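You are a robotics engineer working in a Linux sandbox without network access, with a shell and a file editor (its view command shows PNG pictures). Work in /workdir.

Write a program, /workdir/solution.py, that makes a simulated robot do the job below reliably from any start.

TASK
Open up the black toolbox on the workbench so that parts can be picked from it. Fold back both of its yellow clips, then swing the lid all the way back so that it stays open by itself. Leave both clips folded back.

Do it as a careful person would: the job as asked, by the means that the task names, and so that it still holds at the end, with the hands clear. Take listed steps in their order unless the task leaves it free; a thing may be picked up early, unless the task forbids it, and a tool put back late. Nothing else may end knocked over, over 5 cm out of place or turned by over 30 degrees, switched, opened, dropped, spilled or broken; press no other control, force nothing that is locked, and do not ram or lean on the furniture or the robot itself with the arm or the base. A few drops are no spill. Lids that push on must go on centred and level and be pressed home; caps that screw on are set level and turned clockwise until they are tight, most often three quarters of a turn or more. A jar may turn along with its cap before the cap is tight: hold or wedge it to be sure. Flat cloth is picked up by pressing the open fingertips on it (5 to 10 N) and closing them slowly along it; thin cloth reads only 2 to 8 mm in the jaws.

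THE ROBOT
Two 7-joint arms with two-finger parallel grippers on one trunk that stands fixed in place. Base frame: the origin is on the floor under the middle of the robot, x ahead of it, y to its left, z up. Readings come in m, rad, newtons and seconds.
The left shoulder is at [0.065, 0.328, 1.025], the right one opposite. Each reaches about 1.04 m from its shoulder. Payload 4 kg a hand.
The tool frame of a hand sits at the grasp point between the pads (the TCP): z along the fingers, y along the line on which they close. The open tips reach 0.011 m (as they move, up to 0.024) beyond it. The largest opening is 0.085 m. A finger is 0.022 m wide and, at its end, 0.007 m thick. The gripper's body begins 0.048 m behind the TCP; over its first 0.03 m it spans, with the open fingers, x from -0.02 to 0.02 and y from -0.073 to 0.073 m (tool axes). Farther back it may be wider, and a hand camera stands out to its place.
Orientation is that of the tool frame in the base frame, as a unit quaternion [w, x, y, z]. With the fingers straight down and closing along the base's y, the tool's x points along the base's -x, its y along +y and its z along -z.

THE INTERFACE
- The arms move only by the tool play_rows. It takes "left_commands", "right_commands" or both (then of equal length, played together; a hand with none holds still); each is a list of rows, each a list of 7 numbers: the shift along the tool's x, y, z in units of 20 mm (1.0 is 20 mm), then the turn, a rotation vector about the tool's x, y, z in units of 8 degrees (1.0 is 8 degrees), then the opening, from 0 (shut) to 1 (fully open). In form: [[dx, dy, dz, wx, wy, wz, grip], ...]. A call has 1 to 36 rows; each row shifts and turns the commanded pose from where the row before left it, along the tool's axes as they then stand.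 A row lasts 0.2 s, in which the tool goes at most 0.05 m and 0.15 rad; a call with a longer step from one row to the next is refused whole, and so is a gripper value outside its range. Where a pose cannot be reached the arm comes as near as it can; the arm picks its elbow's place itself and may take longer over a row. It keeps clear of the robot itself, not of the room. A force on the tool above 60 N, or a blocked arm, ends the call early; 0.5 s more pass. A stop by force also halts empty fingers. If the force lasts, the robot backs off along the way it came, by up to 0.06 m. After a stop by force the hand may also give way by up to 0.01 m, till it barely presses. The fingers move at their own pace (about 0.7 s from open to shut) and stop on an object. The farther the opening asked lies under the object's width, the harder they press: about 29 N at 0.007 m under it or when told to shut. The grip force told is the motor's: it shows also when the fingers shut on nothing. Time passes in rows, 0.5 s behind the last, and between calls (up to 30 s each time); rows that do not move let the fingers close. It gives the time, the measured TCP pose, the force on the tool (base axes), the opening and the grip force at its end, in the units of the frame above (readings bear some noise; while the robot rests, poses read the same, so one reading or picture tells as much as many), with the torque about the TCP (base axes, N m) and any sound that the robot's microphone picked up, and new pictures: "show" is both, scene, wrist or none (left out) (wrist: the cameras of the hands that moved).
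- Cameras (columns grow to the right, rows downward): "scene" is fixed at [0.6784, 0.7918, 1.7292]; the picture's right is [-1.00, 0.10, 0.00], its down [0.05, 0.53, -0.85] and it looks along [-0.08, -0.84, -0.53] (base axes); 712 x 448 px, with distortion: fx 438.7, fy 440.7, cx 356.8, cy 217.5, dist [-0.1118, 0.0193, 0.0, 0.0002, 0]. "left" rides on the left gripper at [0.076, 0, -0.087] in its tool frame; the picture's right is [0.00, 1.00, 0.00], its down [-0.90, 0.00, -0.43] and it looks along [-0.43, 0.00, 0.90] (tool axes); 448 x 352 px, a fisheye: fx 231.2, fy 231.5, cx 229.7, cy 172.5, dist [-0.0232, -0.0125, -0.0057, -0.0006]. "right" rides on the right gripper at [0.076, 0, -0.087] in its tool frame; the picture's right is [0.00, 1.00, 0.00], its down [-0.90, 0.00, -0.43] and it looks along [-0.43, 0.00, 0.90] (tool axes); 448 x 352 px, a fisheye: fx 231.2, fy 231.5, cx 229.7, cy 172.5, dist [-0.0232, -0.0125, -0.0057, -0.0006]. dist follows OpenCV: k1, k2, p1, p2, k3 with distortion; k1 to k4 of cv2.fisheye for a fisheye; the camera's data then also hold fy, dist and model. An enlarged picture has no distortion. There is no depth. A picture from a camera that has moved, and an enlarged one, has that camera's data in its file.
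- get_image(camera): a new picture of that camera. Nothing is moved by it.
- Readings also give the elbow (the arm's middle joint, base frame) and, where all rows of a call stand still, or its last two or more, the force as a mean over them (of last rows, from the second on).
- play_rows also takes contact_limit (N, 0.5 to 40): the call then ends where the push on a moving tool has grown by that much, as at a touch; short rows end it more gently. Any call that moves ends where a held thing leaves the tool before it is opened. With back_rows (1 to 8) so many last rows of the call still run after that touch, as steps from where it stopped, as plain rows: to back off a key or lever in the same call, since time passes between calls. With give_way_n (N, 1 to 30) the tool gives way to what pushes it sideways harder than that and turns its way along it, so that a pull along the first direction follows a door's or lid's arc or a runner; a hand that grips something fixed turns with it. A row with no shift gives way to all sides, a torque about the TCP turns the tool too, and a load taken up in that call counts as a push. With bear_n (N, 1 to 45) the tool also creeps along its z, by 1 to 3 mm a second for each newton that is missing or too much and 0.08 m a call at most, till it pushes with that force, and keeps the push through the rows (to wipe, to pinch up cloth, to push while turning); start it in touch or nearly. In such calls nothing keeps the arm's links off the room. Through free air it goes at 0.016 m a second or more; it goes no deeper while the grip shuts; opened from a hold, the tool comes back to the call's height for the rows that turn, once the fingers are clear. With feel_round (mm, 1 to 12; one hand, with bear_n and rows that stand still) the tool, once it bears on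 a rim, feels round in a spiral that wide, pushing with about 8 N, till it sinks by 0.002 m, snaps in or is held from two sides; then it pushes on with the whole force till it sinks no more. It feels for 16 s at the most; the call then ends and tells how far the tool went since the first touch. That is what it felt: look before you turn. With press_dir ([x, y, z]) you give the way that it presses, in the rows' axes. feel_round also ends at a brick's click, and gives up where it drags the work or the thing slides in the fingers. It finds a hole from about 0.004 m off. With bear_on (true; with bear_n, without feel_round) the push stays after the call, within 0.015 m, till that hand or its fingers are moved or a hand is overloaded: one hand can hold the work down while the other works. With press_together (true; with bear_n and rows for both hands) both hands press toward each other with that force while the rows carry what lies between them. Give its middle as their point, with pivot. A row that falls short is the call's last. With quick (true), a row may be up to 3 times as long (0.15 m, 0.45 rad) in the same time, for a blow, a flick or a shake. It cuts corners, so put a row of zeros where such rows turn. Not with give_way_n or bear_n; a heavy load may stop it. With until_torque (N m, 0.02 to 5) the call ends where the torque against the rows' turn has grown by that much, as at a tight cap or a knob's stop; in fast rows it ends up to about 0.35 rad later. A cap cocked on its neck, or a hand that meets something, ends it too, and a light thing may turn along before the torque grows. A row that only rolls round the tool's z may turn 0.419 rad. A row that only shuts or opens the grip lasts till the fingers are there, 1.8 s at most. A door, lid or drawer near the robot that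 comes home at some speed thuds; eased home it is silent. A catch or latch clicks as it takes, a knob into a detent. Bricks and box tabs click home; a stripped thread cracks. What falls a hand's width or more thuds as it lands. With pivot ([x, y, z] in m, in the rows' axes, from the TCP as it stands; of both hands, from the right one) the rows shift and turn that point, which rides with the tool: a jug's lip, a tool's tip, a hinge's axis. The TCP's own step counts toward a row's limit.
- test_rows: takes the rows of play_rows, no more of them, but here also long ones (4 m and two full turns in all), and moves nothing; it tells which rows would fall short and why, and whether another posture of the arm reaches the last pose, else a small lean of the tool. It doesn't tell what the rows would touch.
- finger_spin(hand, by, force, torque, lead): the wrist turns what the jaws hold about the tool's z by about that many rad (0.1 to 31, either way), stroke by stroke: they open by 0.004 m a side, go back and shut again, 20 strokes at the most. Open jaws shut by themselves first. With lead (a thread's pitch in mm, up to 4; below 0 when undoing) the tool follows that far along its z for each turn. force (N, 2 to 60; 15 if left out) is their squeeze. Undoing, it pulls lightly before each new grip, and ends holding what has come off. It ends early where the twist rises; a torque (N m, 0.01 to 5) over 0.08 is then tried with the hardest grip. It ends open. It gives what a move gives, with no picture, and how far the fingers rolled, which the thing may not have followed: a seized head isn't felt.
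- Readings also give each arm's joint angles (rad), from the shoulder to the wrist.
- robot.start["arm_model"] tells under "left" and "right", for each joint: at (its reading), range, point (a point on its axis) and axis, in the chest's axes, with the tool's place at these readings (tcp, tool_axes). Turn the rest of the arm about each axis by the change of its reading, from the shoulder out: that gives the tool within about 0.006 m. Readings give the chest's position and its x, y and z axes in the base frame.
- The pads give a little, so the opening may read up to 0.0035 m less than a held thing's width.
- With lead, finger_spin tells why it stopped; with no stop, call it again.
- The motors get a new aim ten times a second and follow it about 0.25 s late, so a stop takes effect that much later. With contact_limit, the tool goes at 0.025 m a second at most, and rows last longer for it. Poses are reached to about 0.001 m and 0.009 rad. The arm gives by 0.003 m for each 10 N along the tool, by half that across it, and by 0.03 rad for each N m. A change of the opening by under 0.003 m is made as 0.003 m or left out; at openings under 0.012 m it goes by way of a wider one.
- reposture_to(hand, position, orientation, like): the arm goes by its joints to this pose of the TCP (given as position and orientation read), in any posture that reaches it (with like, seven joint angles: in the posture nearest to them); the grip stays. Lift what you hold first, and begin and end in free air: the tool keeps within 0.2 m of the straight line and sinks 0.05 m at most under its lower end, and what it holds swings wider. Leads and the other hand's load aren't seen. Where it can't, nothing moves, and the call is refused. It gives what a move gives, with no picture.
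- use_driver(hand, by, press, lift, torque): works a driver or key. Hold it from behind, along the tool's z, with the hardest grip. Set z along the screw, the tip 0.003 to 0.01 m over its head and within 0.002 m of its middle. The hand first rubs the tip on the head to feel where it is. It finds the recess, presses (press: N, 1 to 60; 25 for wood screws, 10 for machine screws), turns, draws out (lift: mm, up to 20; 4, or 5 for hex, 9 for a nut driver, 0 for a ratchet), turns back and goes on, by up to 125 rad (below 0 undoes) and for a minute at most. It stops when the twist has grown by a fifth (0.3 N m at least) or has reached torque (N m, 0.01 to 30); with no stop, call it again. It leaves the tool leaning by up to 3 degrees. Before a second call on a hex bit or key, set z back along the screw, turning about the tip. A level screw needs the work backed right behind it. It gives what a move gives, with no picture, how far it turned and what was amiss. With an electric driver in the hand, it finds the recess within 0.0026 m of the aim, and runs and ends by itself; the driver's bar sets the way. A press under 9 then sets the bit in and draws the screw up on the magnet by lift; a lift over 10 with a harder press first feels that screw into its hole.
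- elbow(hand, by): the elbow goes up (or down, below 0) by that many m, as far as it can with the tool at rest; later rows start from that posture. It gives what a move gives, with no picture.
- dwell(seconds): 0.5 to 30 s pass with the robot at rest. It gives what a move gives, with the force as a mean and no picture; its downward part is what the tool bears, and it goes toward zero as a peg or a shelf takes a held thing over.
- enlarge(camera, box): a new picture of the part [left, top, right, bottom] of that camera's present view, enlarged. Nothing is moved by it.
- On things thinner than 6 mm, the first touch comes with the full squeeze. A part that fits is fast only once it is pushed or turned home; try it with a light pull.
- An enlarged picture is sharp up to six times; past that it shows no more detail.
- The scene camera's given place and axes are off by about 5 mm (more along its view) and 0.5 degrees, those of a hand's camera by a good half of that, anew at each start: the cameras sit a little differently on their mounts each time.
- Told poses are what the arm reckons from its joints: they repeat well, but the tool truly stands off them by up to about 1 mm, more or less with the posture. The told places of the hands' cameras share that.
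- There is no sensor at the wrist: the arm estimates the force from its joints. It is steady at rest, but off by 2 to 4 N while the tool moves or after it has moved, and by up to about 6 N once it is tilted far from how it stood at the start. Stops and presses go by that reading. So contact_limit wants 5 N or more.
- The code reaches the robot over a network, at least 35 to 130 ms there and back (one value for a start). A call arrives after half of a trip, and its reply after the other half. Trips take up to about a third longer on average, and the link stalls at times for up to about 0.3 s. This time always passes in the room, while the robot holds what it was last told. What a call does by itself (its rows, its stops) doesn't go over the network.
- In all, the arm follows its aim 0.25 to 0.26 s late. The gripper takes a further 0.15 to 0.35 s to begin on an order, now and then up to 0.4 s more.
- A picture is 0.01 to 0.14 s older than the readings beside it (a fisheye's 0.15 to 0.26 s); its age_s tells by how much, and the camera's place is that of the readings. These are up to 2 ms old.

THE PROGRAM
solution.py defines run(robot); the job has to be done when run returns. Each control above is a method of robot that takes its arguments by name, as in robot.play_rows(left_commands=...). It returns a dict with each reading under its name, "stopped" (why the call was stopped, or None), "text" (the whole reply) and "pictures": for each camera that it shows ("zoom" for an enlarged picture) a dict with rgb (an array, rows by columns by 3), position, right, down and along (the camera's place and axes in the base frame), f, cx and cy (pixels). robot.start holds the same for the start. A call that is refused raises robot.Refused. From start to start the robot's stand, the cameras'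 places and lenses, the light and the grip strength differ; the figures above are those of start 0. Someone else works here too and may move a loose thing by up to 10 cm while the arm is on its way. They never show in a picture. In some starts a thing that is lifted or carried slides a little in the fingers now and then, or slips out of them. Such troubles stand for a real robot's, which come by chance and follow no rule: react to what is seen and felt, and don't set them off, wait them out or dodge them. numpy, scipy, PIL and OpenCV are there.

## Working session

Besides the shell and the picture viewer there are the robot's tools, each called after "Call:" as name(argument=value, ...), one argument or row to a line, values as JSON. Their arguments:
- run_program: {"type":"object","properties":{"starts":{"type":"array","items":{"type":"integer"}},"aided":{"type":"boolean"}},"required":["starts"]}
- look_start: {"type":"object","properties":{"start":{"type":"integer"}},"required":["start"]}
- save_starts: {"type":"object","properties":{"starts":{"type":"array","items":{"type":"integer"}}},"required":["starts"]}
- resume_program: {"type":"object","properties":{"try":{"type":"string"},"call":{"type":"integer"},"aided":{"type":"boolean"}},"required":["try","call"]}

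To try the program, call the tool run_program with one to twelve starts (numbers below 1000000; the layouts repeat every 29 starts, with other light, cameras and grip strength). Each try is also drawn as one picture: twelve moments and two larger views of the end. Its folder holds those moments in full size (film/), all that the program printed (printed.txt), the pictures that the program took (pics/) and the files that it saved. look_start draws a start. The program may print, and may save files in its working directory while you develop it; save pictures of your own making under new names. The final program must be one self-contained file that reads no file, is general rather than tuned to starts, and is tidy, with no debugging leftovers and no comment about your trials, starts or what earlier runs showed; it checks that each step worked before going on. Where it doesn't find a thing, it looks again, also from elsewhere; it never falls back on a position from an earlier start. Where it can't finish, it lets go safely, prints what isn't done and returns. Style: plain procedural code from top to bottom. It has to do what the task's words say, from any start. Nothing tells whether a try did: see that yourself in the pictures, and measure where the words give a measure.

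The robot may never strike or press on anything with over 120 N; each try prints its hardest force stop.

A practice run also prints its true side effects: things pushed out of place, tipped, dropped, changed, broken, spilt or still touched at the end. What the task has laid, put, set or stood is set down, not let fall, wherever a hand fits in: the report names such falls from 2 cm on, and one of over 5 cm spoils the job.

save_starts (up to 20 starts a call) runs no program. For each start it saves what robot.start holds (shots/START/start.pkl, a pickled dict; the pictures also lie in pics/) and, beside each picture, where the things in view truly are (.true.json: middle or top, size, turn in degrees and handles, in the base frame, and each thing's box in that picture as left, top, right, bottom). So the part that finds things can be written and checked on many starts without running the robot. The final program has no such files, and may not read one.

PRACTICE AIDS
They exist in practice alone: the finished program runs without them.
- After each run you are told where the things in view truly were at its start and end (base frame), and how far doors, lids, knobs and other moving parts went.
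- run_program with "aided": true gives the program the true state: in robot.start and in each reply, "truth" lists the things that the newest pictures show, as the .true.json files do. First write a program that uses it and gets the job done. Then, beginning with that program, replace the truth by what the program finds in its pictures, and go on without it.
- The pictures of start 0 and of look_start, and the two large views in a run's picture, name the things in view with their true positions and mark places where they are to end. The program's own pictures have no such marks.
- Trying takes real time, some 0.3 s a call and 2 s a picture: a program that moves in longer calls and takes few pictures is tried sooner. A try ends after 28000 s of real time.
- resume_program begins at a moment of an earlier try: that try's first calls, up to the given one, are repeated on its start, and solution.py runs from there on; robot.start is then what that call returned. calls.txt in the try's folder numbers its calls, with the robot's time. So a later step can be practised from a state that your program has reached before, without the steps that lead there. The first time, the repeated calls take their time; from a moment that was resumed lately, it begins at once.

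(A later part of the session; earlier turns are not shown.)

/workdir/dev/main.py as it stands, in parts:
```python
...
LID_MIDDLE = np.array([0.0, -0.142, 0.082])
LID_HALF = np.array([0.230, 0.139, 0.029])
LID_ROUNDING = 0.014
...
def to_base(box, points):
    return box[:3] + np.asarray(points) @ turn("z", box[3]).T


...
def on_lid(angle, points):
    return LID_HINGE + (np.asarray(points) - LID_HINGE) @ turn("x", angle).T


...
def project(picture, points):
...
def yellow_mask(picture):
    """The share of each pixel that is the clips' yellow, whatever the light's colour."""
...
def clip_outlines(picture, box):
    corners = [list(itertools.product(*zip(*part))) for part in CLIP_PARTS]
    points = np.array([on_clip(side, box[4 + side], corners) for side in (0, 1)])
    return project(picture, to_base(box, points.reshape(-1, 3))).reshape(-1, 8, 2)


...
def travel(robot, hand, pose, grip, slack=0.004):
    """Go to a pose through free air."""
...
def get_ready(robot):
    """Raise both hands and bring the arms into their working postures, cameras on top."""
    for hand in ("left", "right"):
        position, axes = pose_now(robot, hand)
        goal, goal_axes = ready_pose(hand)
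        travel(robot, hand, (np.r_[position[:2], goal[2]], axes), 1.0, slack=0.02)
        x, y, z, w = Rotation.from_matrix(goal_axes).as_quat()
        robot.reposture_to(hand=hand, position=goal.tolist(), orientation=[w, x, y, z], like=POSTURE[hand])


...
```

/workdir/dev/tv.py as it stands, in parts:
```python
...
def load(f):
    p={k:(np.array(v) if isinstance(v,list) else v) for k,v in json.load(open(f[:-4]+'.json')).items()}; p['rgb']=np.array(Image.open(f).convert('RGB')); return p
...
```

```bash
cd /workdir && cat dev/hook.py && cat dev/kin.py && cat dev/tv.py
```

```text
import inspect, json
np.set_printoptions(suppress=True, precision=4, linewidth=200)
_run = run
_LOG = {"truth": None, "box": None, "n": 0}


def _truebox():
    t = _LOG["truth"]
    if not t:
        return None
    d = {x["name"]: x for x in t}
    if not all(k in d for k in ("near toolbox left clip", "near toolbox right clip")):
        return None
    a, b = d["near toolbox left clip"], d["near toolbox right clip"]
    l, r = np.array(a["pivot"]), np.array(b["pivot"])
    return np.r_[(l + r) / 2, np.degrees(np.arctan2(*(l - r)[1::-1])), a["now"], b["now"], d.get("near toolbox lid", {}).get("now", -1)]


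class _Spy:
    def __init__(self, robot):
        self.robot = robot; self.start = robot.start; self.Refused = robot.Refused

    def __getattr__(self, name):
        def call(**kw):
            where = ">".join(f.function for f in inspect.stack()[1:4][::-1] if f.function not in ("play", "run", "_run"))
            _LOG["n"] += 1
            try:
                r = getattr(self.robot, name)(**kw)
            except self.Refused as e:
                print("#", _LOG["n"], where, name, "REFUSED", e); raise
            if "truth" in r:
                _LOG["truth"] = r["truth"]
            if name in ("play_rows", "reposture_to"):
                h = kw.get("hand") or ("left" if "left_commands" in kw else "right")
                p, R = pose_in(r, h); F = np.array(r[h + "_contact_force"]); b = _LOG["box"]
                if b is not None:
                    p = to_box(b, p); F = turn("z", b[3]).T @ F
                extra = [l for l in r["text"].split("\n") if not l.startswith(("left_", "right_", "chest", "time_s", "left joints", "right joints"))]
                tb = _truebox()
                print("#", _LOG["n"], "%.0fs" % r["time_s"], where, h[0], len(kw.get(h + "_commands", [])), np.round(p, 3), "F", np.round(F), "w", r[h + "_gripper_width"], "q", np.round(r[h + "_joint angles"], 1),
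                      "" if tb is None else tb[4:], " | ".join(extra)[:110])
            if name == "get_image":
                import pickle
                pickle.dump((r["pictures"][kw["camera"]], where, _truebox(), _LOG["box"]), open("img_%03d_%s.pkl" % (_LOG["n"], kw["camera"]), "wb"))
            return r
        return call


def _wrap(name):
    f = globals()[name]
    def g(*a):
        out = f(*a)
        if inspect.stack()[1].function in ("locate_box", "<listcomp>"):
            return out
        tb = _truebox()
        if name == "locate_box":
            if out is not None:
                _LOG["box"] = out
            print("@ box", out, "" if tb is None or out is None else "err %s" % (out - tb[:6]))
        elif name == "fit_box":
            print("@ close", out[0][:2] - a[2][:2], "%.2f" % out[1], "" if tb is None else "err %s" % (out[0] - tb[:6])[:3])
        else:
            print("@", name, out, "" if tb is None else tb[6])
        return out
    globals()[name] = g


for _n in ("locate_box", "fit_box", "lid_angle"):
    _wrap(_n)


def run(robot):
    _run(_Spy(robot))
import numpy as np,pickle,sys
sys.path.insert(0,'/workdir/dev')
from lib import *
D0=pickle.load(open('/workdir/shots/0/start.pkl','rb'))
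AM=D0['arm_model']; CH=np.array([0,0,1.0247])
def fk(hand,q,full=False):
    m=AM[hand]; R=np.eye(3); t=np.zeros(3); pts=[];axs=[]
    for a,p,d in zip(m['axis'],m['point'],np.array(q)-np.array(m['at'])):
        a=np.array(a);p=np.array(p)
        pts.append(R@p+t+CH); axs.append(R@a)
        K=np.array([[0,-a[2],a[1]],[a[2],0,-a[0]],[-a[1],a[0],0]])/np.linalg.norm(a)
        Q=np.eye(3)+np.sin(d)*K+(1-np.cos(d))*K@K
        t=t+R@(p-Q@p); R=R@Q
    p=R@np.array(m['tcp'])+t+CH; T=R@np.array(m['tool_axes']).T
    return (p,T,np.array(pts),np.array(axs)) if full else (p,T)
def ik(hand,p,R,q0,it=60):
    q=np.array(q0,float); lo,hi=np.array(AM[hand]['range']).T
    for i in range(it):
        pp,T,pts,axs=fk(hand,q,True)
        e=np.r_[p-pp,0.3*Rot.from_matrix(R@T.T).as_rotvec()]
        if np.linalg.norm(e)<2e-4: break
        J=np.vstack([np.cross(axs,pp-pts).T,0.3*axs.T])
        free=np.ones(7,bool)
        for _ in range(3):
            Jf=J*free
            dq=Jf.T@np.linalg.solve(Jf@Jf.T+1e-4*np.eye(6),e)
            bad=((q+dq>hi-.03)&(dq>0))|((q+dq<lo+.03)&(dq<0))
            if not (bad&free).any(): break
            free&=~bad
        dq*=min(1,0.3/max(np.abs(dq).max(),1e-9))
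        q=np.clip(q+dq,lo+.03,hi-.03)
    return q,np.linalg.norm(e)
def track(hand,q,poses,verbose=True):
    p,R=fk(hand,q)
    for P,Q in poses:
        rv=Rot.from_matrix(R.T@Q).as_rotvec(); n=max(1,int(np.ceil(max(np.linalg.norm(P-p)/0.03,np.linalg.norm(rv)/0.1)))); worst=0
        for i in range(1,n+1):
            q,e=ik(hand,p+(P-p)*i/n,R@Rot.from_rotvec(rv*i/n).as_matrix(),q); worst=max(worst,e)
        p,R=P,Q
        if verbose:
            pts=fk(hand,q,True)[2]
            print(hand,np.round(S.B.T@(P-S.O),3),'err %.4f'%worst,np.round(q,2),'elbow',np.round(S.B.T@(pts[3]-S.O),2),'wrist',np.round(S.B.T@(pts[5]-S.O),2))
    return q
def press2(u,z,t=45,n=-0.14):
    t=np.radians(t); return W([u,n,z],[np.sin(t),0,-np.cos(t)],UP)
def summ(hand,q,poses,tag,pr=True):
    p,R=fk(hand,q); Q=[];worst=0;E=[];D=[]
    for P,T in poses:
        rv=Rot.from_matrix(R.T@T).as_rotvec(); n=max(1,int(np.ceil(max(np.linalg.norm(P-p)/0.03,np.linalg.norm(rv)/0.1))))
        for i in range(1,n+1):
            q,e=ik(hand,p+(P-p)*i/n,R@Rot.from_rotvec(rv*i/n).as_matrix(),q); worst=max(worst,e); Q.append(q); pts=fk(hand,q,True)[2]; E.append(pts[3]); D.append(np.linalg.norm(pts[5]-pts[1]))
        p,R=P,T
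    Q=np.array(Q);E=np.array(E)
    if pr: print('%-6s %.3f'%(tag,worst),' '.join('%.1f..%.1f'%(a,b) for a,b in zip(Q.min(0),Q.max(0))),'el z>%.2f y %.2f..%.2f'%(E[:,2].min(),E[:,1].min(),E[:,1].max()),'d %.2f..%.2f'%(min(D),max(D)))
    return q
def nearest(hand,p,R,like,it=40):
    like=np.array(like,float); q,e=ik(hand,p,R,like)
    for i in range(it):
        pp,T,pts,axs=fk(hand,q,True); J=np.vstack([np.cross(axs,pp-pts).T,0.3*axs.T]); N=np.linalg.svd(J)[2][-1]
        d=N@(like-q)
        if abs(d)<0.01: break
        q,e=ik(hand,p,R,q+N*np.clip(0.5*d,-0.2,0.2))
    return q,e
import sys,json,glob,pickle,time
sys.path.insert(0,'/workdir/dev')
from main import *
from PIL import Image
np.set_printoptions(suppress=True,precision=4,linewidth=200)
def load(f):
    p={k:(np.array(v) if isinstance(v,list) else v) for k,v in json.load(open(f[:-4]+'.json')).items()}; p['rgb']=np.array(Image.open(f).convert('RGB')); return p
def truebox(things):
    d={x['name']:x for x in things}; a,b=d['near toolbox left clip'],d['near toolbox right clip']; l,r=np.array(a['pivot']),np.array(b['pivot'])
    return np.r_[(l+r)/2,np.degrees(np.arctan2(*(l-r)[1::-1])),a['now'],b['now']]
if __name__=='__main__':
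    print(leaning(42),leaning(90,15)@turn('z',-90),leaning(70)@turn('z',90),sep='\n')
    for s in range(40):
        d=pickle.load(open(f'/workdir/shots/{s}/start.pkl','rb')); p=d['pictures']['scene']
        tb=truebox(json.load(open(f'/workdir/shots/{s}/pics/000_scene.true.json'))['things'])
        g=guess_boxes(p,yellow_mask(p),(0.,0.))
        print(s,len(g),np.round((g[0]-tb)[:4],3) if g else None,end=' | ' if s%3<2 else '\n')
    print()
    for f in ('003_start0/pics/002_left.png','005_start0/pics/057_left.png'):
        p=load('/workdir/runs/'+f); t=time.time(); print(locate_box(p),time.time()-t)
    box=np.array([0.731,0.0465,0.95,45,100,100])
    for f in sorted(glob.glob('/workdir/runs/007_start0/pics/*left.png'))+['/workdir/runs/006_start0/pics/100_left.png','/workdir/runs/005_start0/pics/057_left.png']:
        a=lid_angle(load(f),box+[0.002,-0.001,0,0,0,0]); sc=lid_angle.scores; k=sc.argmax(); o=np.abs(np.arange(len(sc))-k)>6
        print(a,k,'%.2f  next %.2f'%(sc.max(),sc[o].max()))
```

View /workdir/start0/pics/000_scene.png

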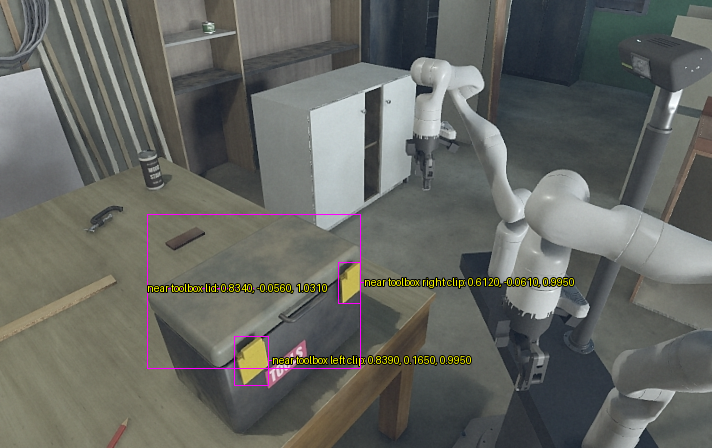

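```bash
cd /workdir && python3 - <<'E'
import json
t=json.load(open('shots/0/pics/000_scene.true.json'))
for x in t['things']: print(x)
E
python3 - <<'E'
s=open('/workdir/dev/main.py').read()
s=s.replace('''        travel(robot, hand, (np.r_[position[:2], goal[2]], axes), 1.0, slack=0.02)
''','''        travel(robot, hand, (position + (0.0, 0.0, 0.08), axes), 1.0, slack=0.03)
''')
open('/workdir/dev/main.py','w').write(s)
E
cat dev/main.py dev/hook.py > solution.py
```

```text
{'name': 'near toolbox left clip', 'centre': [0.839, 0.165, 0.995], 'handles': [[0.834, 0.17, 1.034]], 'moves': 'turns', 'axis': [-0.71, -0.71, 0.0], 'pivot': [0.846, 0.158, 0.95], 'now': 0.0, 'shut_open': [0.0, 100.0], 'box': [234, 336, 268, 385]}
{'name': 'near toolbox right clip', 'centre': [0.612, -0.061, 0.995], 'handles': [[0.608, -0.056, 1.034]], 'moves': 'turns', 'axis': [-0.71, -0.71, 0.0], 'pivot': [0.62, -0.069, 0.95], 'now': 0.0, 'shut_open': [0.0, 100.0], 'box': [338, 262, 360, 303]}
{'name': 'near toolbox lid', 'centre': [0.834, -0.056, 1.031], 'handles': [[0.715, 0.063, 1.032]], 'moves': 'turns', 'axis': [0.71, 0.71, 0.0], 'pivot': [0.933, -0.156, 1.001], 'now': -0.0, 'shut_open': [0.0, 105.0], 'box': [147, 214, 360, 368]}
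```

Call:
run_program(
  starts=[5,0],
  aided=true,
)

```text
start 5: the program ran to its end; ended at 219 s after 123 calls; force stops 0; side effects: none; picture: runs/009_start5/film.png
truly, at the start (base frame, m): near toolbox left clip middle [0.697, 0.165, 0.995], turned to 0.0 degrees (shut 0.0, open 100.0); near toolbox right clip middle [0.471, -0.061, 0.995], turned to 0.0 degrees (shut 0.0, open 100.0); near toolbox lid middle [0.692, -0.056, 1.031], turned to -0.0 degrees (shut 0.0, open 105.0)
truly, at the end (base frame, m): near toolbox left clip middle [0.675, 0.19, 0.931], turned to 100.0 degrees (shut 0.0, open 100.0); near toolbox right clip middle [0.448, -0.036, 0.931], turned to 100.0 degrees (shut 0.0, open 100.0); near toolbox lid middle [0.837, -0.2, 1.129], turned to 105.0 degrees (shut 0.0, open 105.0)
truly, parts that move: near toolbox left clip turns from 0 (shut) to 100 (open) degrees: 0 at the start, 0 to 100 on the way, 100 at the end; near toolbox right clip turns from 0 (shut) to 100 (open) degrees: 0 at the start, 0 to 100 on the way, 100 at the end; near toolbox lid turns from 0 (shut) to 105 (open) degrees: -0 at the start, -0 to 105 on the way, 105 at the end
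-0.351 -0.18   0.3  ] F [-3. -1.  1.] w 0.0 q [-1.2 -0.1 -0.5  1.7 -1.   1.5  1.6] [100. 100.  -0.] 
# 90 159s open_lid>raise_and_hand_over l 15 [-0.    -0.012  0.208] F [-5.  7. -1.] w 0.0122 q [-0.2  0.6 -1.2  1.2  0.5  1.1  1.5] [100. 100.  22.] 
# 92 168s take_lid_side>travel r 15 [-0.286 -0.143  0.15 ] F [-5. -1.  1.] w 0.0847 q [ 1.7 -1.6  1.4  2.3  0.2  0.2  2.4] [100.  100.   22.1] 
# 94 173s take_lid_side>grasp r 4 [-0.21  -0.124  0.159] F [-4. -2.  1.] w 0.0847 q [ 1.9 -1.5  1.4  2.3  0.2 -0.1  2.4] [100.  100.   22.1] 
# 95 175s take_lid_side>grasp>set_grip r 1 [-0.212 -0.122  0.155] F [-7.  1. -3.] w 0.0593 q [ 1.9 -1.5  1.4  2.3  0.2 -0.1  2.4] [100.  100.   22.9] 
# 98 180s raise_and_hand_over>let_go>set_grip l 1 [-0.    -0.015  0.215] F [-2.  3. -1.] w 0.0851 q [-0.2  0.6 -1.2  1.2  0.5  1.1  1.5] [100. 100.  24.] 
# 99 182s open_lid>raise_and_hand_over>let_go l 7 [0.    0.025 0.267] F [-3.  1. -0.] w 0.0851 q [-0.3  0.5 -1.2  1.1  0.4  1.3  1.6] [100. 100.  24.] 
# 101 187s raise_and_hand_over>travel l 17 [0.001 0.16  0.26 ] F [-3.  1. -3.] w 0.0851 q [-1.9  0.4 -2.2  1.9 -0.3  0.6  0.8] [100.  100.   24.2] 
# 103 196s open_lid>swing_back r 32 [-0.21  -0.37   0.239] F [ -3. -13.  26.] w 0.0585 q [ 1.9 -1.6  1.3  1.8 -0.4  0.1  1.6] [100.  100.  103.5] 
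Looking again, since the lid didn't go all the way back
# 105 197s open_lid>let_go>set_grip l 1 [0.    0.161 0.26 ] F [-3.  1. -2.] w 0.0851 q [-1.9  0.4 -2.2  1.9 -0.3  0.6  0.8] [100. 100. 104.] 
# 106 200s open_lid>let_go l 7 [-0.     0.219  0.299] F [-2. -0. -2.] w 0.0851 q [-2.1  0.5 -2.4  1.9 -0.2  0.8  0.7] [100.  100.  104.2] 
# 108 203s open_lid>let_go>set_grip r 1 [-0.211 -0.371  0.237] F [-6. -1.  2.] w 0.0851 q [ 1.9 -1.6  1.3  1.8 -0.4  0.1  1.6] [100. 100. 105.] 
# 109 205s open_lid>let_go r 7 [-0.276 -0.357  0.207] F [-6. -1.  2.] w 0.0851 q [ 1.7 -1.6  1.4  1.9 -0.4  0.2  1.6] [100. 100. 105.] 
# 111 209s open_lid>travel r 10 [-0.35  -0.18   0.299] F [-3. -2.  0.] w 0.0851 q [ 1.  -0.5  1.1  1.7 -0.3  1.   1. ] [100. 100. 105.] 
# 113 211s find_box>travel l 3 [0.   0.16 0.26] F [-2.  1. -1.] w 0.0851 q [-1.9  0.4 -2.2  1.9 -0.3  0.6  0.7] [100. 100. 105.] 
@ box [  0.5811   0.0569   0.9514  45.7718 100.      96.081 ] err [-0.0104  0.0104  0.0014  1.0254  0.     -3.919 ]
# 117 215s see_lid>travel l 5 [-0.001  0.16   0.32 ] F [-5.  1. -3.] w 0.0851 q [-1.7  0.7 -2.2  2.1 -0.3  0.1  0.9] [100. 100. 105.] 
@ lid_angle None 105.0
Both clips are folded back and the lid stands open.

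start 0: the program ran to its end; ended at 194 s after 108 calls; force stops 0; side effects: none; picture: runs/009_start0/film.png
truly, at the start (base frame, m): near toolbox left clip middle [0.839, 0.165, 0.995], turned to 0.0 degrees (shut 0.0, open 100.0); near toolbox right clip middle [0.612, -0.061, 0.995], turned to 0.0 degrees (shut 0.0, open 100.0); near toolbox lid middle [0.834, -0.056, 1.031], turned to -0.0 degrees (shut 0.0, open 105.0)
truly, at the end (base frame, m): near toolbox left clip middle [0.816, 0.188, 0.931], turned to 100.0 degrees (shut 0.0, open 100.0); near toolbox right clip middle [0.59, -0.038, 0.931], turned to 100.0 degrees (shut 0.0, open 100.0); near toolbox lid middle [0.98, -0.201, 1.129], turned to 105.0 degrees (shut 0.0, open 105.0)
truly, parts that move: near toolbox left clip turns from 0 (shut) to 100 (open) degrees: 0 at the start, 0 to 100 on the way, 100 at the end; near toolbox right clip turns from 0 (shut) to 100 (open) degrees: 0 at the start, 0 to 100 on the way, 100 at the end; near toolbox lid turns from 0 (shut) to 105 (open) degrees: -0 at the start, -0 to 105 on the way, 105 at the end
 71 132s raise_and_hand_over>grasp>set_grip l 1 [0.001 0.03  0.083] F [0. 4. 0.] w 0.0121 q [-0.4  0.7 -0.8  1.8  0.9 -0.3  1.4] [100. 100.  -0.] 
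# 74 136s open_lid>raise_and_hand_over>let_go r 7 [-0.082 -0.151  0.147] F [-3. -1.  0.] w 0.0 q [-0.1  0.7 -0.4  1.  -0.2  0.8  0.7] [100. 100.   0.] 
# 76 140s raise_and_hand_over>travel r 13 [-0.35  -0.181  0.3  ] F [ 0. -3.  3.] w 0.0 q [-0.9  0.3 -0.7  1.3 -0.7  1.1  1.2] [100. 100.  -0.] 
# 78 145s open_lid>raise_and_hand_over l 15 [ 0.001 -0.014  0.213] F [ 2.  4. -3.] w 0.0121 q [-0.2  0.9 -1.4  1.   0.8  1.   1.6] [100.  100.   24.3] 
# 80 149s take_lid_side>travel r 14 [-0.287 -0.142  0.151] F [-1. -3. -0.] w 0.0853 q [-1.1  1.5 -1.6  1.8 -0.5  0.4  3.1] [100.  100.   24.2] 
# 82 154s take_lid_side>grasp r 4 [-0.209 -0.124  0.159] F [-1. -4.  0.] w 0.0853 q [-0.9  1.5 -1.7  1.8 -0.2  0.2  2.9] [100.  100.   24.2] 
# 83 156s take_lid_side>grasp>set_grip r 1 [-0.211 -0.123  0.157] F [-3. -1. -1.] w 0.0583 q [-0.9  1.5 -1.7  1.8 -0.2  0.2  2.9] [100.  100.   24.4] 
# 86 160s raise_and_hand_over>let_go>set_grip l 1 [-0.    -0.013  0.212] F [1. 2. 0.] w 0.0853 q [-0.2  0.9 -1.4  1.   0.8  1.   1.6] [100.  100.   25.2] 
# 87 162s open_lid>raise_and_hand_over>let_go l 7 [-0.001  0.036  0.262] F [ 0. -0. -0.] w 0.0853 q [-0.3  0.8 -1.4  1.   0.8  1.1  1.6] [100.  100.   25.2] 
# 89 167s raise_and_hand_over>travel l 16 [0.   0.16 0.26] F [ 0.  1. -0.] w 0.0853 q [-1.   0.5 -1.5  1.6  0.2  0.6  0.4] [100. 100.  25.] 
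# 91 175s open_lid>swing_back r 32 [-0.21  -0.369  0.235] F [  2. -15.  12.] w 0.0589 q [-0.9  1.4 -1.6  1.2 -0.7  0.4  1.8] [100.  100.  103.6] 
# 93 178s open_lid>let_go>set_grip r 1 [-0.211 -0.37   0.234] F [-3. -5. -1.] w 0.0853 q [-0.9  1.4 -1.6  1.2 -0.7  0.4  1.8] [100. 100. 105.] 
# 94 180s open_lid>let_go r 7 [-0.277 -0.358  0.209] F [-1. -3. -1.] w 0.0853 q [-1.   1.5 -1.6  1.4 -0.7  0.4  1.8] [100. 100. 105.] 
# 96 184s open_lid>travel r 10 [-0.351 -0.18   0.301] F [ 1. -3.  1.] w 0.0853 q [-1.2  0.4 -1.2  1.3 -0.4  1.   1. ] [100. 100. 105.] 
# 98 186s find_box>travel l 1 [0.    0.16  0.261] F [-1.  3.  1.] w 0.0853 q [-1.   0.6 -1.5  1.6  0.2  0.6  0.4] [100. 100. 105.] 
@ box [ 0.7297  0.049   0.9517 45.1146 96.0726 93.8171] err [-0.0043  0.0045  0.0017 -0.0119 -3.9274 -6.1829]
# 102 190s see_lid>travel l 5 [-0.     0.16   0.321] F [ 2.  0. -2.] w 0.0853 q [-1.1  0.7 -1.7  1.8  0.2  0.1  0.5] [100. 100. 105.] 
@ lid_angle 105.0 105.0
Both clips are folded back and the lid stands open.
```

```bash
cd /workdir && sed -e 's/open_lid>//; s/raise_and_hand_over/rho/' runs/009_start5/printed.txt | cut -c1-200 | head -62
```

```text
# 3 4s get_ready>travel l 4 [0.373 0.335 1.21 ] F [-2.  0. -2.] w 0.0851 q [-2.  -0.3 -1.4  1.3 -0.4  1.9 -2.6] [ 0.  0. -0.] 
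# 4 14s get_ready l 0 [0.484 0.328 1.325] F [-3. -2. -2.] w 0.0851 q [-2.1  0.4 -2.2  1.5 -0.1  1.   0.6] [ 0.  0. -0.] 
# 7 17s get_ready>travel r 4 [ 0.373 -0.336  1.21 ] F [ 0. -1. -0.] w 0.0851 q [ 2.  -0.5  1.2  1.3  0.5  2.   2.5] [ 0.  0. -0.] 
# 8 26s get_ready r 0 [ 0.485 -0.328  1.325] F [-2. -2.  1.] w 0.0851 q [-1.2 -0.2 -0.5  1.5 -1.   1.4  1.2] [ 0.  0. -0.] 
# 12 30s find_box>travel l 8 [0.477 0.164 1.219] F [-3. -2. -2.] w 0.0851 q [-1.8  0.4 -2.2  1.9 -0.3  0.6  0.7] [ 0.  0. -0.] 
@ box [ 0.5893  0.0468  0.9506 45.0391  1.7456  1.5185] err [-0.0027  0.0023  0.0006 -0.0873  1.7456  1.5185]
# 17 36s hold_down>travel r 4 [-0.349 -0.181  0.3  ] F [-3. -1.  2.] w 0.0 q [-1.1 -0.1 -0.4  1.7 -1.   1.5  1.6] [ 0.  0. -0.] 
# 19 40s hold_down>travel r 14 [-0.029 -0.14   0.164] F [-3. -2.  1.] w 0.0 q [-0.1  0.5 -0.6  1.4 -0.2  0.6  0.6] [ 0.  0. -0.] 
# 21 44s fold_clip>hold_down r 3 [-0.031 -0.142  0.134] F [-5. -2.  2.] w 0.0 q [-0.2  0.5 -0.6  1.5 -0.2  0.5  0.7] [ 0.  0. -0.] stopped in row 3 (right hand): the force on the tool changed by as mu
# 22 47s fold_clip>hold_down r 12 [-0.031 -0.141  0.134] F [-12.   1.  30.] w 0.0 q [-0.2  0.5 -0.6  1.5 -0.2  0.5  0.7] [ 0.  0. -0.] 
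# 24 50s find_box>travel l 1 [0.001 0.159 0.259] F [-3.  2. -1.] w 0.0851 q [-1.8  0.4 -2.1  1.9 -0.3  0.6  0.7] [ 0.  0. -0.] 
@ box [ 0.5887  0.0467  0.9504 44.9984  2.475   0.819 ] err [-0.0033  0.0022  0.0004 -0.1281  2.475   0.819 ]
# 28 55s turn_clip>travel l 9 [0.16  0.083 0.157] F [-2.  2. -3.] w 0.0851 q [-0.7  0.5 -1.   1.5 -0.   0.8  0.7] [ 0.  0. -0.] 
@ close [-0.0007  0.0002] 0.85 err [-0.004   0.0024  0.0004]
# 32 61s turn_clip>grasp l 4 [0.159 0.031 0.099] F [-2.  2. -2.] w 0.0851 q [-0.5  0.6 -0.9  1.5  0.1  0.6  0.6] [ 0.  0. -0.] 
# 33 63s turn_clip>grasp>set_grip l 1 [0.161 0.031 0.1  ] F [-1.  2. -2.] w 0.0502 q [-0.5  0.6 -0.9  1.5  0.1  0.6  0.6] [ 0.  0. -0.] 
# 36 72s fold_clip>turn_clip l 29 [ 0.161  0.103 -0.003] F [1. 6. 1.] w 0.0502 q [-0.7  0.7 -0.9  1.8  0.1  0.3  0.8] [85.5  0.  -0. ] 
# 38 75s fold_clip>turn_clip l 8 [ 0.161  0.096 -0.026] F [-3.  2. -3.] w 0.0502 q [-0.7  0.7 -0.9  1.8  0.1  0.3  0.8] [100.   0.  -0.] stopped in row 8 (left hand): the force on the tool changed by 
# 40 77s fold_clip>let_go>set_grip l 1 [ 0.161  0.096 -0.026] F [-2.  2. -2.] w 0.0851 q [-0.7  0.7 -0.9  1.8  0.1  0.3  0.8] [100.   0.  -0.] 
# 41 79s fold_clip>let_go l 7 [0.161 0.143 0.026] F [-1.  1. -1.] w 0.0851 q [-0.9  0.6 -1.1  1.9  0.1  0.4  0.8] [100.   0.  -0.] 
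# 43 83s find_box>travel l 12 [0.001 0.16  0.26 ] F [-3.  2. -2.] w 0.0851 q [-1.8  0.4 -2.1  1.9 -0.2  0.6  0.7] [100.   0.  -0.] 
@ box [ 0.5869  0.0481  0.9504 46.1109 87.713   1.1911] err [ -0.0051   0.0031   0.0004   1.1109 -12.287    1.1911]
# 48 90s turn_clip>travel l 11 [0.16  0.152 0.056] F [-3.  1. -2.] w 0.0851 q [-1.   0.6 -1.1  1.8  0.   0.5  0.8] [100.   0.  -0.] 
@ close [ 0.0061 -0.0045] 0.55 err [ 0.001  -0.0014  0.0004]
Looking again, since the left clip is not where it was
# 52 93s fold_clip>let_go>set_grip l 1 [0.16  0.152 0.056] F [-2.  1. -2.] w 0.0851 q [-1.   0.6 -1.1  1.8  0.   0.5  0.8] [100.   0.  -0.] 
# 53 95s fold_clip>let_go l 7 [0.16  0.199 0.108] F [-2. -0. -2.] w 0.0851 q [-1.2  0.5 -1.3  1.8 -0.1  0.6  0.9] [100.   0.  -0.] 
# 55 98s find_box>travel l 9 [-0.    0.16  0.26] F [-3.  2. -2.] w 0.0851 q [-1.9  0.4 -2.2  1.9 -0.2  0.6  0.7] [100.   0.  -0.] 
@ box [  0.586    0.0505   0.9517  46.5776 100.       1.196 ] err [-0.0065  0.0055  0.0017  1.7041  0.      1.196 ]
# 60 104s turn_clip>travel l 9 [-0.16   0.068  0.169] F [-2.  2. -1.] w 0.0851 q [-1.9 -0.1 -2.5  1.7 -0.2  0.8  0.2] [100.   0.  -0.] 
@ close [-0.0013  0.0015] 0.70 err [-0.0078  0.0069  0.0017]
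# 64 110s turn_clip>grasp l 4 [-0.16   0.028  0.1  ] F [-1.  1.  0.] w 0.0851 q [-2.  -0.3 -2.6  1.7 -0.3  0.7  0.3] [100.   0.  -0.] 
# 65 112s turn_clip>grasp>set_grip l 1 [-0.159  0.028  0.1  ] F [-0.  3. -1.] w 0.0502 q [-2.  -0.3 -2.6  1.7 -0.3  0.7  0.3] [100.  -0.  -0.] 
# 68 121s fold_clip>turn_clip l 29 [-0.158  0.1    0.001] F [6. 9. 1.] w 0.0505 q [-2.1 -0.2 -2.7  2.1 -0.7  0.3  0.7] [100.   83.7  -0. ] 
# 70 124s fold_clip>turn_clip l 8 [-0.159  0.092 -0.024] F [-0.  3.  0.] w 0.0502 q [-2.1 -0.3 -2.7  2.2 -0.9  0.2  0.9] [100.   99.7  -0. ] stopped in row 8 (left hand): the force on the tool changed
# 72 127s fold_clip>let_go>set_grip l 1 [-0.159  0.092 -0.024] F [-2.  2. -1.] w 0.0851 q [-2.1 -0.3 -2.7  2.2 -0.9  0.2  0.9] [100.   99.7  -0. ] 
# 73 129s fold_clip>let_go l 7 [-0.159  0.129  0.035] F [-1.  0. -2.] w 0.0851 q [-1.7 -0.1 -2.3  2.1 -0.4  0.4  0.5] [100.   99.8  -0. ] 
# 75 133s find_box>travel l 12 [0.    0.159 0.26 ] F [-2.  1. -1.] w 0.0851 q [-1.8  0.4 -2.2  1.9 -0.1  0.6  0.5] [100.   99.8  -0. ] 
@ box [  0.5825   0.0512   0.952   44.7488  97.6839 100.    ] err [-0.01    0.0082  0.002  -0.6306 -2.3161  0.2   ]
# 80 140s rho>travel l 16 [0.    0.071 0.111] F [-2.  2. -2.] w 0.0513 q [-0.9  0.5 -1.3  2.1  0.7 -0.   1.5] [100. 100.  -0.] 
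# 82 144s rho>grasp l 3 [-0.001  0.03   0.083] F [-4.  2. -2.] w 0.0513 q [-0.5  0.5 -1.   2.1  0.6 -0.2  1.5] [100. 100.  -0.] 
# 83 146s rho>grasp>set_grip l 1 [-0.001  0.027  0.089] F [-4. -3.  6.] w 0.0122 q [-0.5  0.4 -1.   2.1  0.6 -0.2  1.5] [100. 100.  -0.] 
# 86 150s rho>let_go r 7 [-0.078 -0.15   0.157] F [-2. -2. -0.] w 0.0 q [-0.3  0.4 -0.6  1.6 -0.3  0.6  0.7] [100. 100.  -0.] 
# 88 154s rho>travel r 13 [-0.351 -0.18   0.3  ] F [-3. -1.  1.] w 0.0 q [-1.2 -0.1 -0.5  1.7 -1.   1.5  1.6] [100. 100.  -0.] 
# 90 159s rho l 15 [-0.    -0.012  0.208] F [-5.  7. -1.] w 0.0122 q [-0.2  0.6 -1.2  1.2  0.5  1.1  1.5] [100. 100.  22.] 
# 92 168s take_lid_side>travel r 15 [-0.286 -0.143  0.15 ] F [-5. -1.  1.] w 0.0847 q [ 1.7 -1.6  1.4  2.3  0.2  0.2  2.4] [100.  100.   22.1] 
# 94 173s take_lid_side>grasp r 4 [-0.21  -0.124  0.159] F [-4. -2.  1.] w 0.0847 q [ 1.9 -1.5  1.4  2.3  0.2 -0.1  2.4] [100.  100.   22.1] 
# 95 175s take_lid_side>grasp>set_grip r 1 [-0.212 -0.122  0.155] F [-7.  1. -3.] w 0.0593 q [ 1.9 -1.5  1.4  2.3  0.2 -0.1  2.4] [100.  100.   22.9] 
# 98 180s rho>let_go>set_grip l 1 [-0.    -0.015  0.215] F [-2.  3. -1.] w 0.0851 q [-0.2  0.6 -1.2  1.2  0.5  1.1  1.5] [100. 100.  24.] 
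# 99 182s rho>let_go l 7 [0.    0.025 0.267] F [-3.  1. -0.] w 0.0851 q [-0.3  0.5 -1.2  1.1  0.4  1.3  1.6] [100. 100.  24.] 
# 101 187s rho>travel l 17 [0.001 0.16  0.26 ] F [-3.  1. -3.] w 0.0851 q [-1.9  0.4 -2.2  1.9 -0.3  0.6  0.8] [100.  100.   24.2] 
# 103 196s swing_back r 32 [-0.21  -0.37   0.239] F [ -3. -13.  26.] w 0.0585 q [ 1.9 -1.6  1.3  1.8 -0.4  0.1  1.6] [100.  100.  103.5] 
Looking again, since the lid didn't go all the way back
# 105 197s let_go>set_grip l 1 [0.    0.161 0.26 ] F [-3.  1. -2.] w 0.0851 q [-1.9  0.4 -2.2  1.9 -0.3  0.6  0.8] [100. 100. 104.] 
# 106 200s let_go l 7 [-0.     0.219  0.299] F [-2. -0. -2.] w 0.0851 q [-2.1  0.5 -2.4  1.9 -0.2  0.8  0.7] [100.  100.  104.2] 
# 108 203s let_go>set_grip r 1 [-0.211 -0.371  0.237] F [-6. -1.  2.] w 0.0851 q [ 1.9 -1.6  1.3  1.8 -0.4  0.1  1.6] [100. 100. 105.] 
# 109 205s let_go r 7 [-0.276 -0.357  0.207] F [-6. -1.  2.] w 0.0851 q [ 1.7 -1.6  1.4  1.9 -0.4  0.2  1.6] [100. 100. 105.] 
# 111 209s travel r 10 [-0.35  -0.18   0.299] F [-3. -2.  0.] w 0.0851 q [ 1.  -0.5  1.1  1.7 -0.3  1.   1. ] [100. 100. 105.] 
# 113 211s find_box>travel l 3 [0.   0.16 0.26] F [-2.  1. -1.] w 0.0851 q [-1.9  0.4 -2.2  1.9 -0.3  0.6  0.7] [100. 100. 105.] 
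@ box [  0.5811   0.0569   0.9514  45.7718 100.      96.081 ] err [-0.0104  0.0104  0.0014  1.0254  0.     -3.919 ]
# 117 215s see_lid>travel l 5 [-0.001  0.16   0.32 ] F [-5.  1. -3.] w 0.0851 q [-1.7  0.7 -2.2  2.1 -0.3  0.1  0.9] [100. 100. 105.] 
@ lid_angle None 105.0
```

View /workdir/runs/009_start5/film.png

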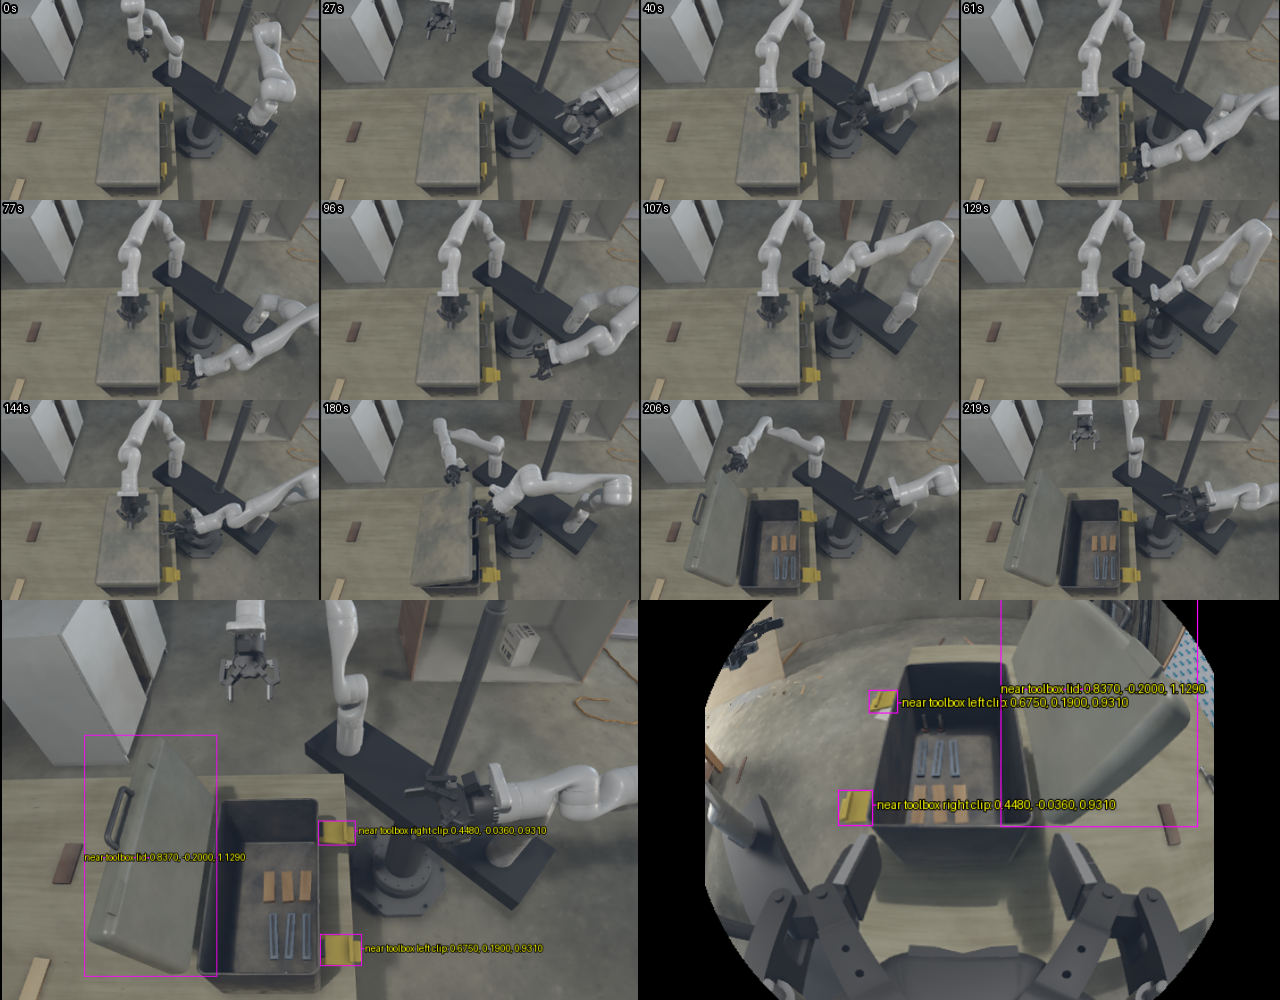

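```bash
cd /workdir && ls runs/009_start5/*.pkl runs/009_start0/*.pkl | xargs -n1 basename | tr '\n' ' ' && cat > dev/ov.py <<'E'
import sys,pickle
sys.path.insert(0,'/workdir/dev')
from main import *
from PIL import Image
def crop_overlay(p,box,side,k=6,half=36):
    o=clip_outlines(p,box)[3*side:3*side+3]; c=np.int32(o.reshape(-1,2).mean(0)); x0,y0=max(0,c[0]-half),max(0,c[1]-half)
    im=p['rgb'][y0:y0+2*half,x0:x0+2*half]; y=yellow_mask(p)[y0:y0+2*half,x0:x0+2*half]
    out=[]
    for a in (im,np.uint8(np.dstack([y]*3)*255)):
        a=cv2.resize(a,None,fx=k,fy=k,interpolation=cv2.INTER_CUBIC if a is im else cv2.INTER_NEAREST).copy()
        for q in o: cv2.polylines(a,[cv2.convexHull(np.int32((q-(x0,y0)+.5)*k))],True,(255,0,0),1)
        b=np.zeros((2*half*k,2*half*k,3),np.uint8); b[:a.shape[0],:a.shape[1]]=a; out.append(b)
    return out
if __name__=='__main__':
    rows=[]
    for f in sys.argv[2:]:
        p,where,tb,eb=pickle.load(open(f,'rb'))
        rows.append(np.hstack(sum([crop_overlay(p,tb[:6],s,4) for s in (0,1)],[])))
    Image.fromarray(np.vstack(rows)).save(sys.argv[1])
E
python3 dev/ov.py /tmp/o.png runs/009_start5/img_014_left.pkl runs/009_start5/img_045_left.pkl runs/009_start5/img_077_left.pkl runs/009_start0/img_100_left.pkl
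```

```text
img_010_scene.pkl img_014_left.pkl img_026_left.pkl img_030_left.pkl img_045_left.pkl img_050_left.pkl img_065_left.pkl img_100_left.pkl img_104_left.pkl img_106_right.pkl img_108_scene.pkl img_010_scene.pkl img_014_left.pkl img_026_left.pkl img_030_left.pkl img_045_left.pkl img_050_left.pkl img_057_left.pkl img_062_left.pkl img_077_left.pkl img_115_left.pkl img_119_left.pkl img_121_right.pkl img_123_scene.pkl 
```

View /tmp/o.png

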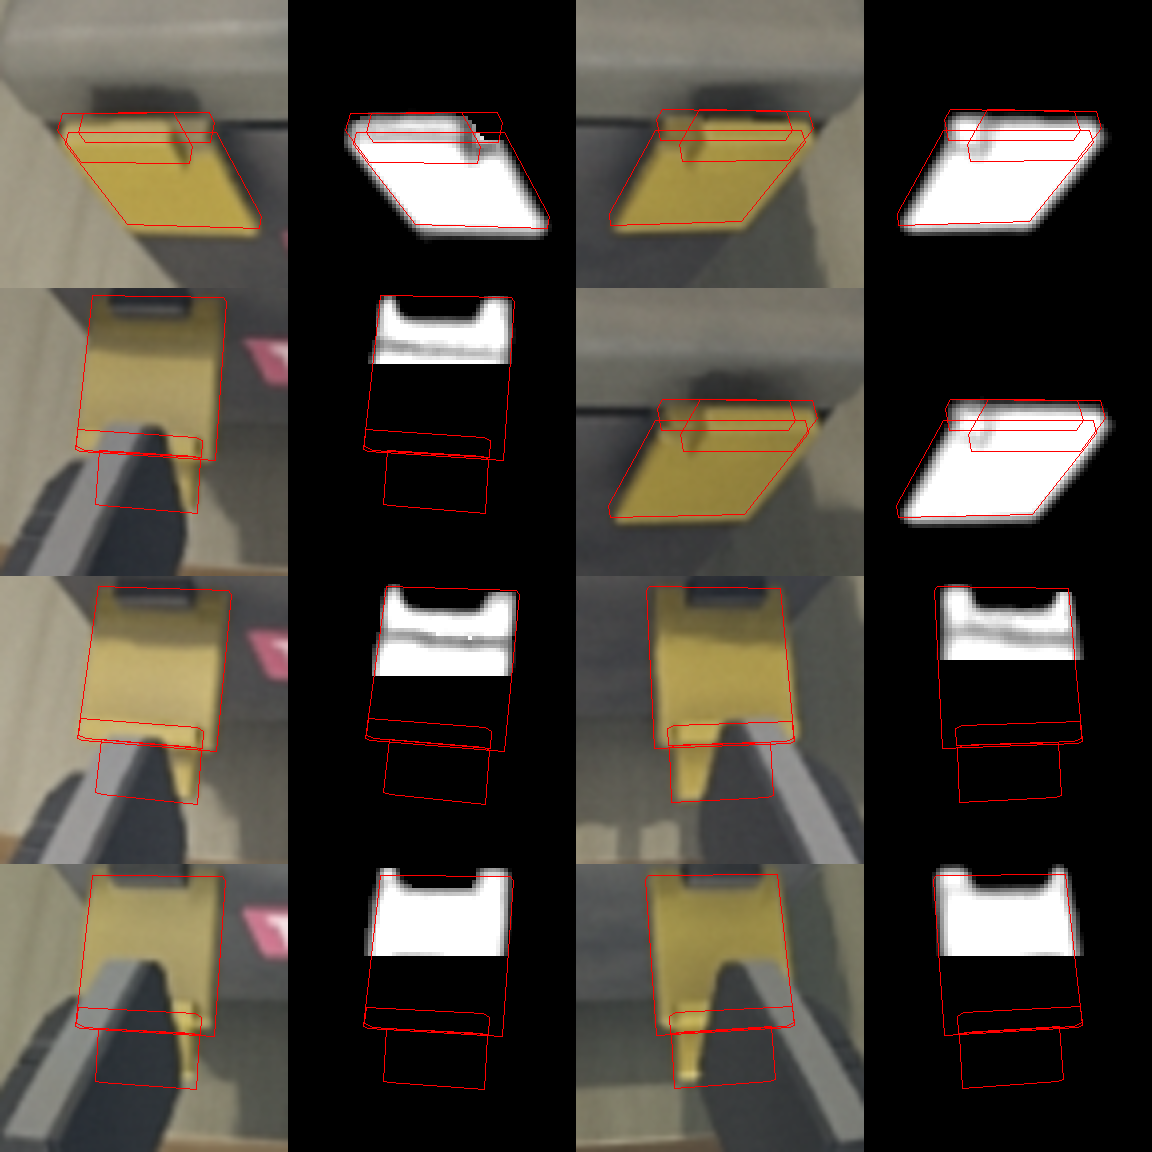

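```bash
cd /workdir && cat > dev/ovl.py <<'E'
import sys,pickle
sys.path.insert(0,'/workdir/dev')
from main import *
from PIL import Image
def surf():
    ticks = np.array([tick for tick in itertools.product(np.linspace(-1, 1, 9), repeat=3) if np.sum(np.abs(tick) == 1) >= 2])
    ro = np.array([way for way in itertools.product((-1, 0, 1), repeat=3) if any(way)])
    ro = LID_ROUNDING * ro / np.linalg.norm(ro, axis=1, keepdims=True)
    return (LID_MIDDLE + (ticks * (LID_HALF - LID_ROUNDING))[:, None] + ro).reshape(-1, 3)
def ovl(p,tb,k=1.4):
    a=cv2.resize(p['rgb'],None,fx=k,fy=k,interpolation=cv2.INTER_CUBIC).copy()
    q=project(p,to_base(tb,on_lid(tb[6],surf())))
    h=cv2.convexHull(np.float32((q+.5)*k))[:,0]
    for s,e in zip(h,np.roll(h,-1,0)):
        for t in np.linspace(0,1,int(np.linalg.norm(e-s)/5)+1): 
            x,y=np.int32(s+(e-s)*t)
            if 0<=x<a.shape[1] and 0<=y<a.shape[0]: a[y,x]=(255,0,0)
    return a
if __name__=='__main__':
    ims=[]
    for f in sys.argv[2:]:
        p,where,tb,eb=pickle.load(open(f,'rb')); ims.append(ovl(p,tb))
    while len(ims)%2: ims.append(ims[0]*0)
    Image.fromarray(np.vstack([np.hstack(ims[i:i+2]) for i in range(0,len(ims),2)])).save(sys.argv[1])
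E
python3 dev/ovl.py /tmp/o.png runs/009_start5/img_119_left.pkl runs/009_start5/img_121_right.pkl runs/009_start0/img_104_left.pkl runs/009_start0/img_106_right.pkl
```

```text
(no output)
```

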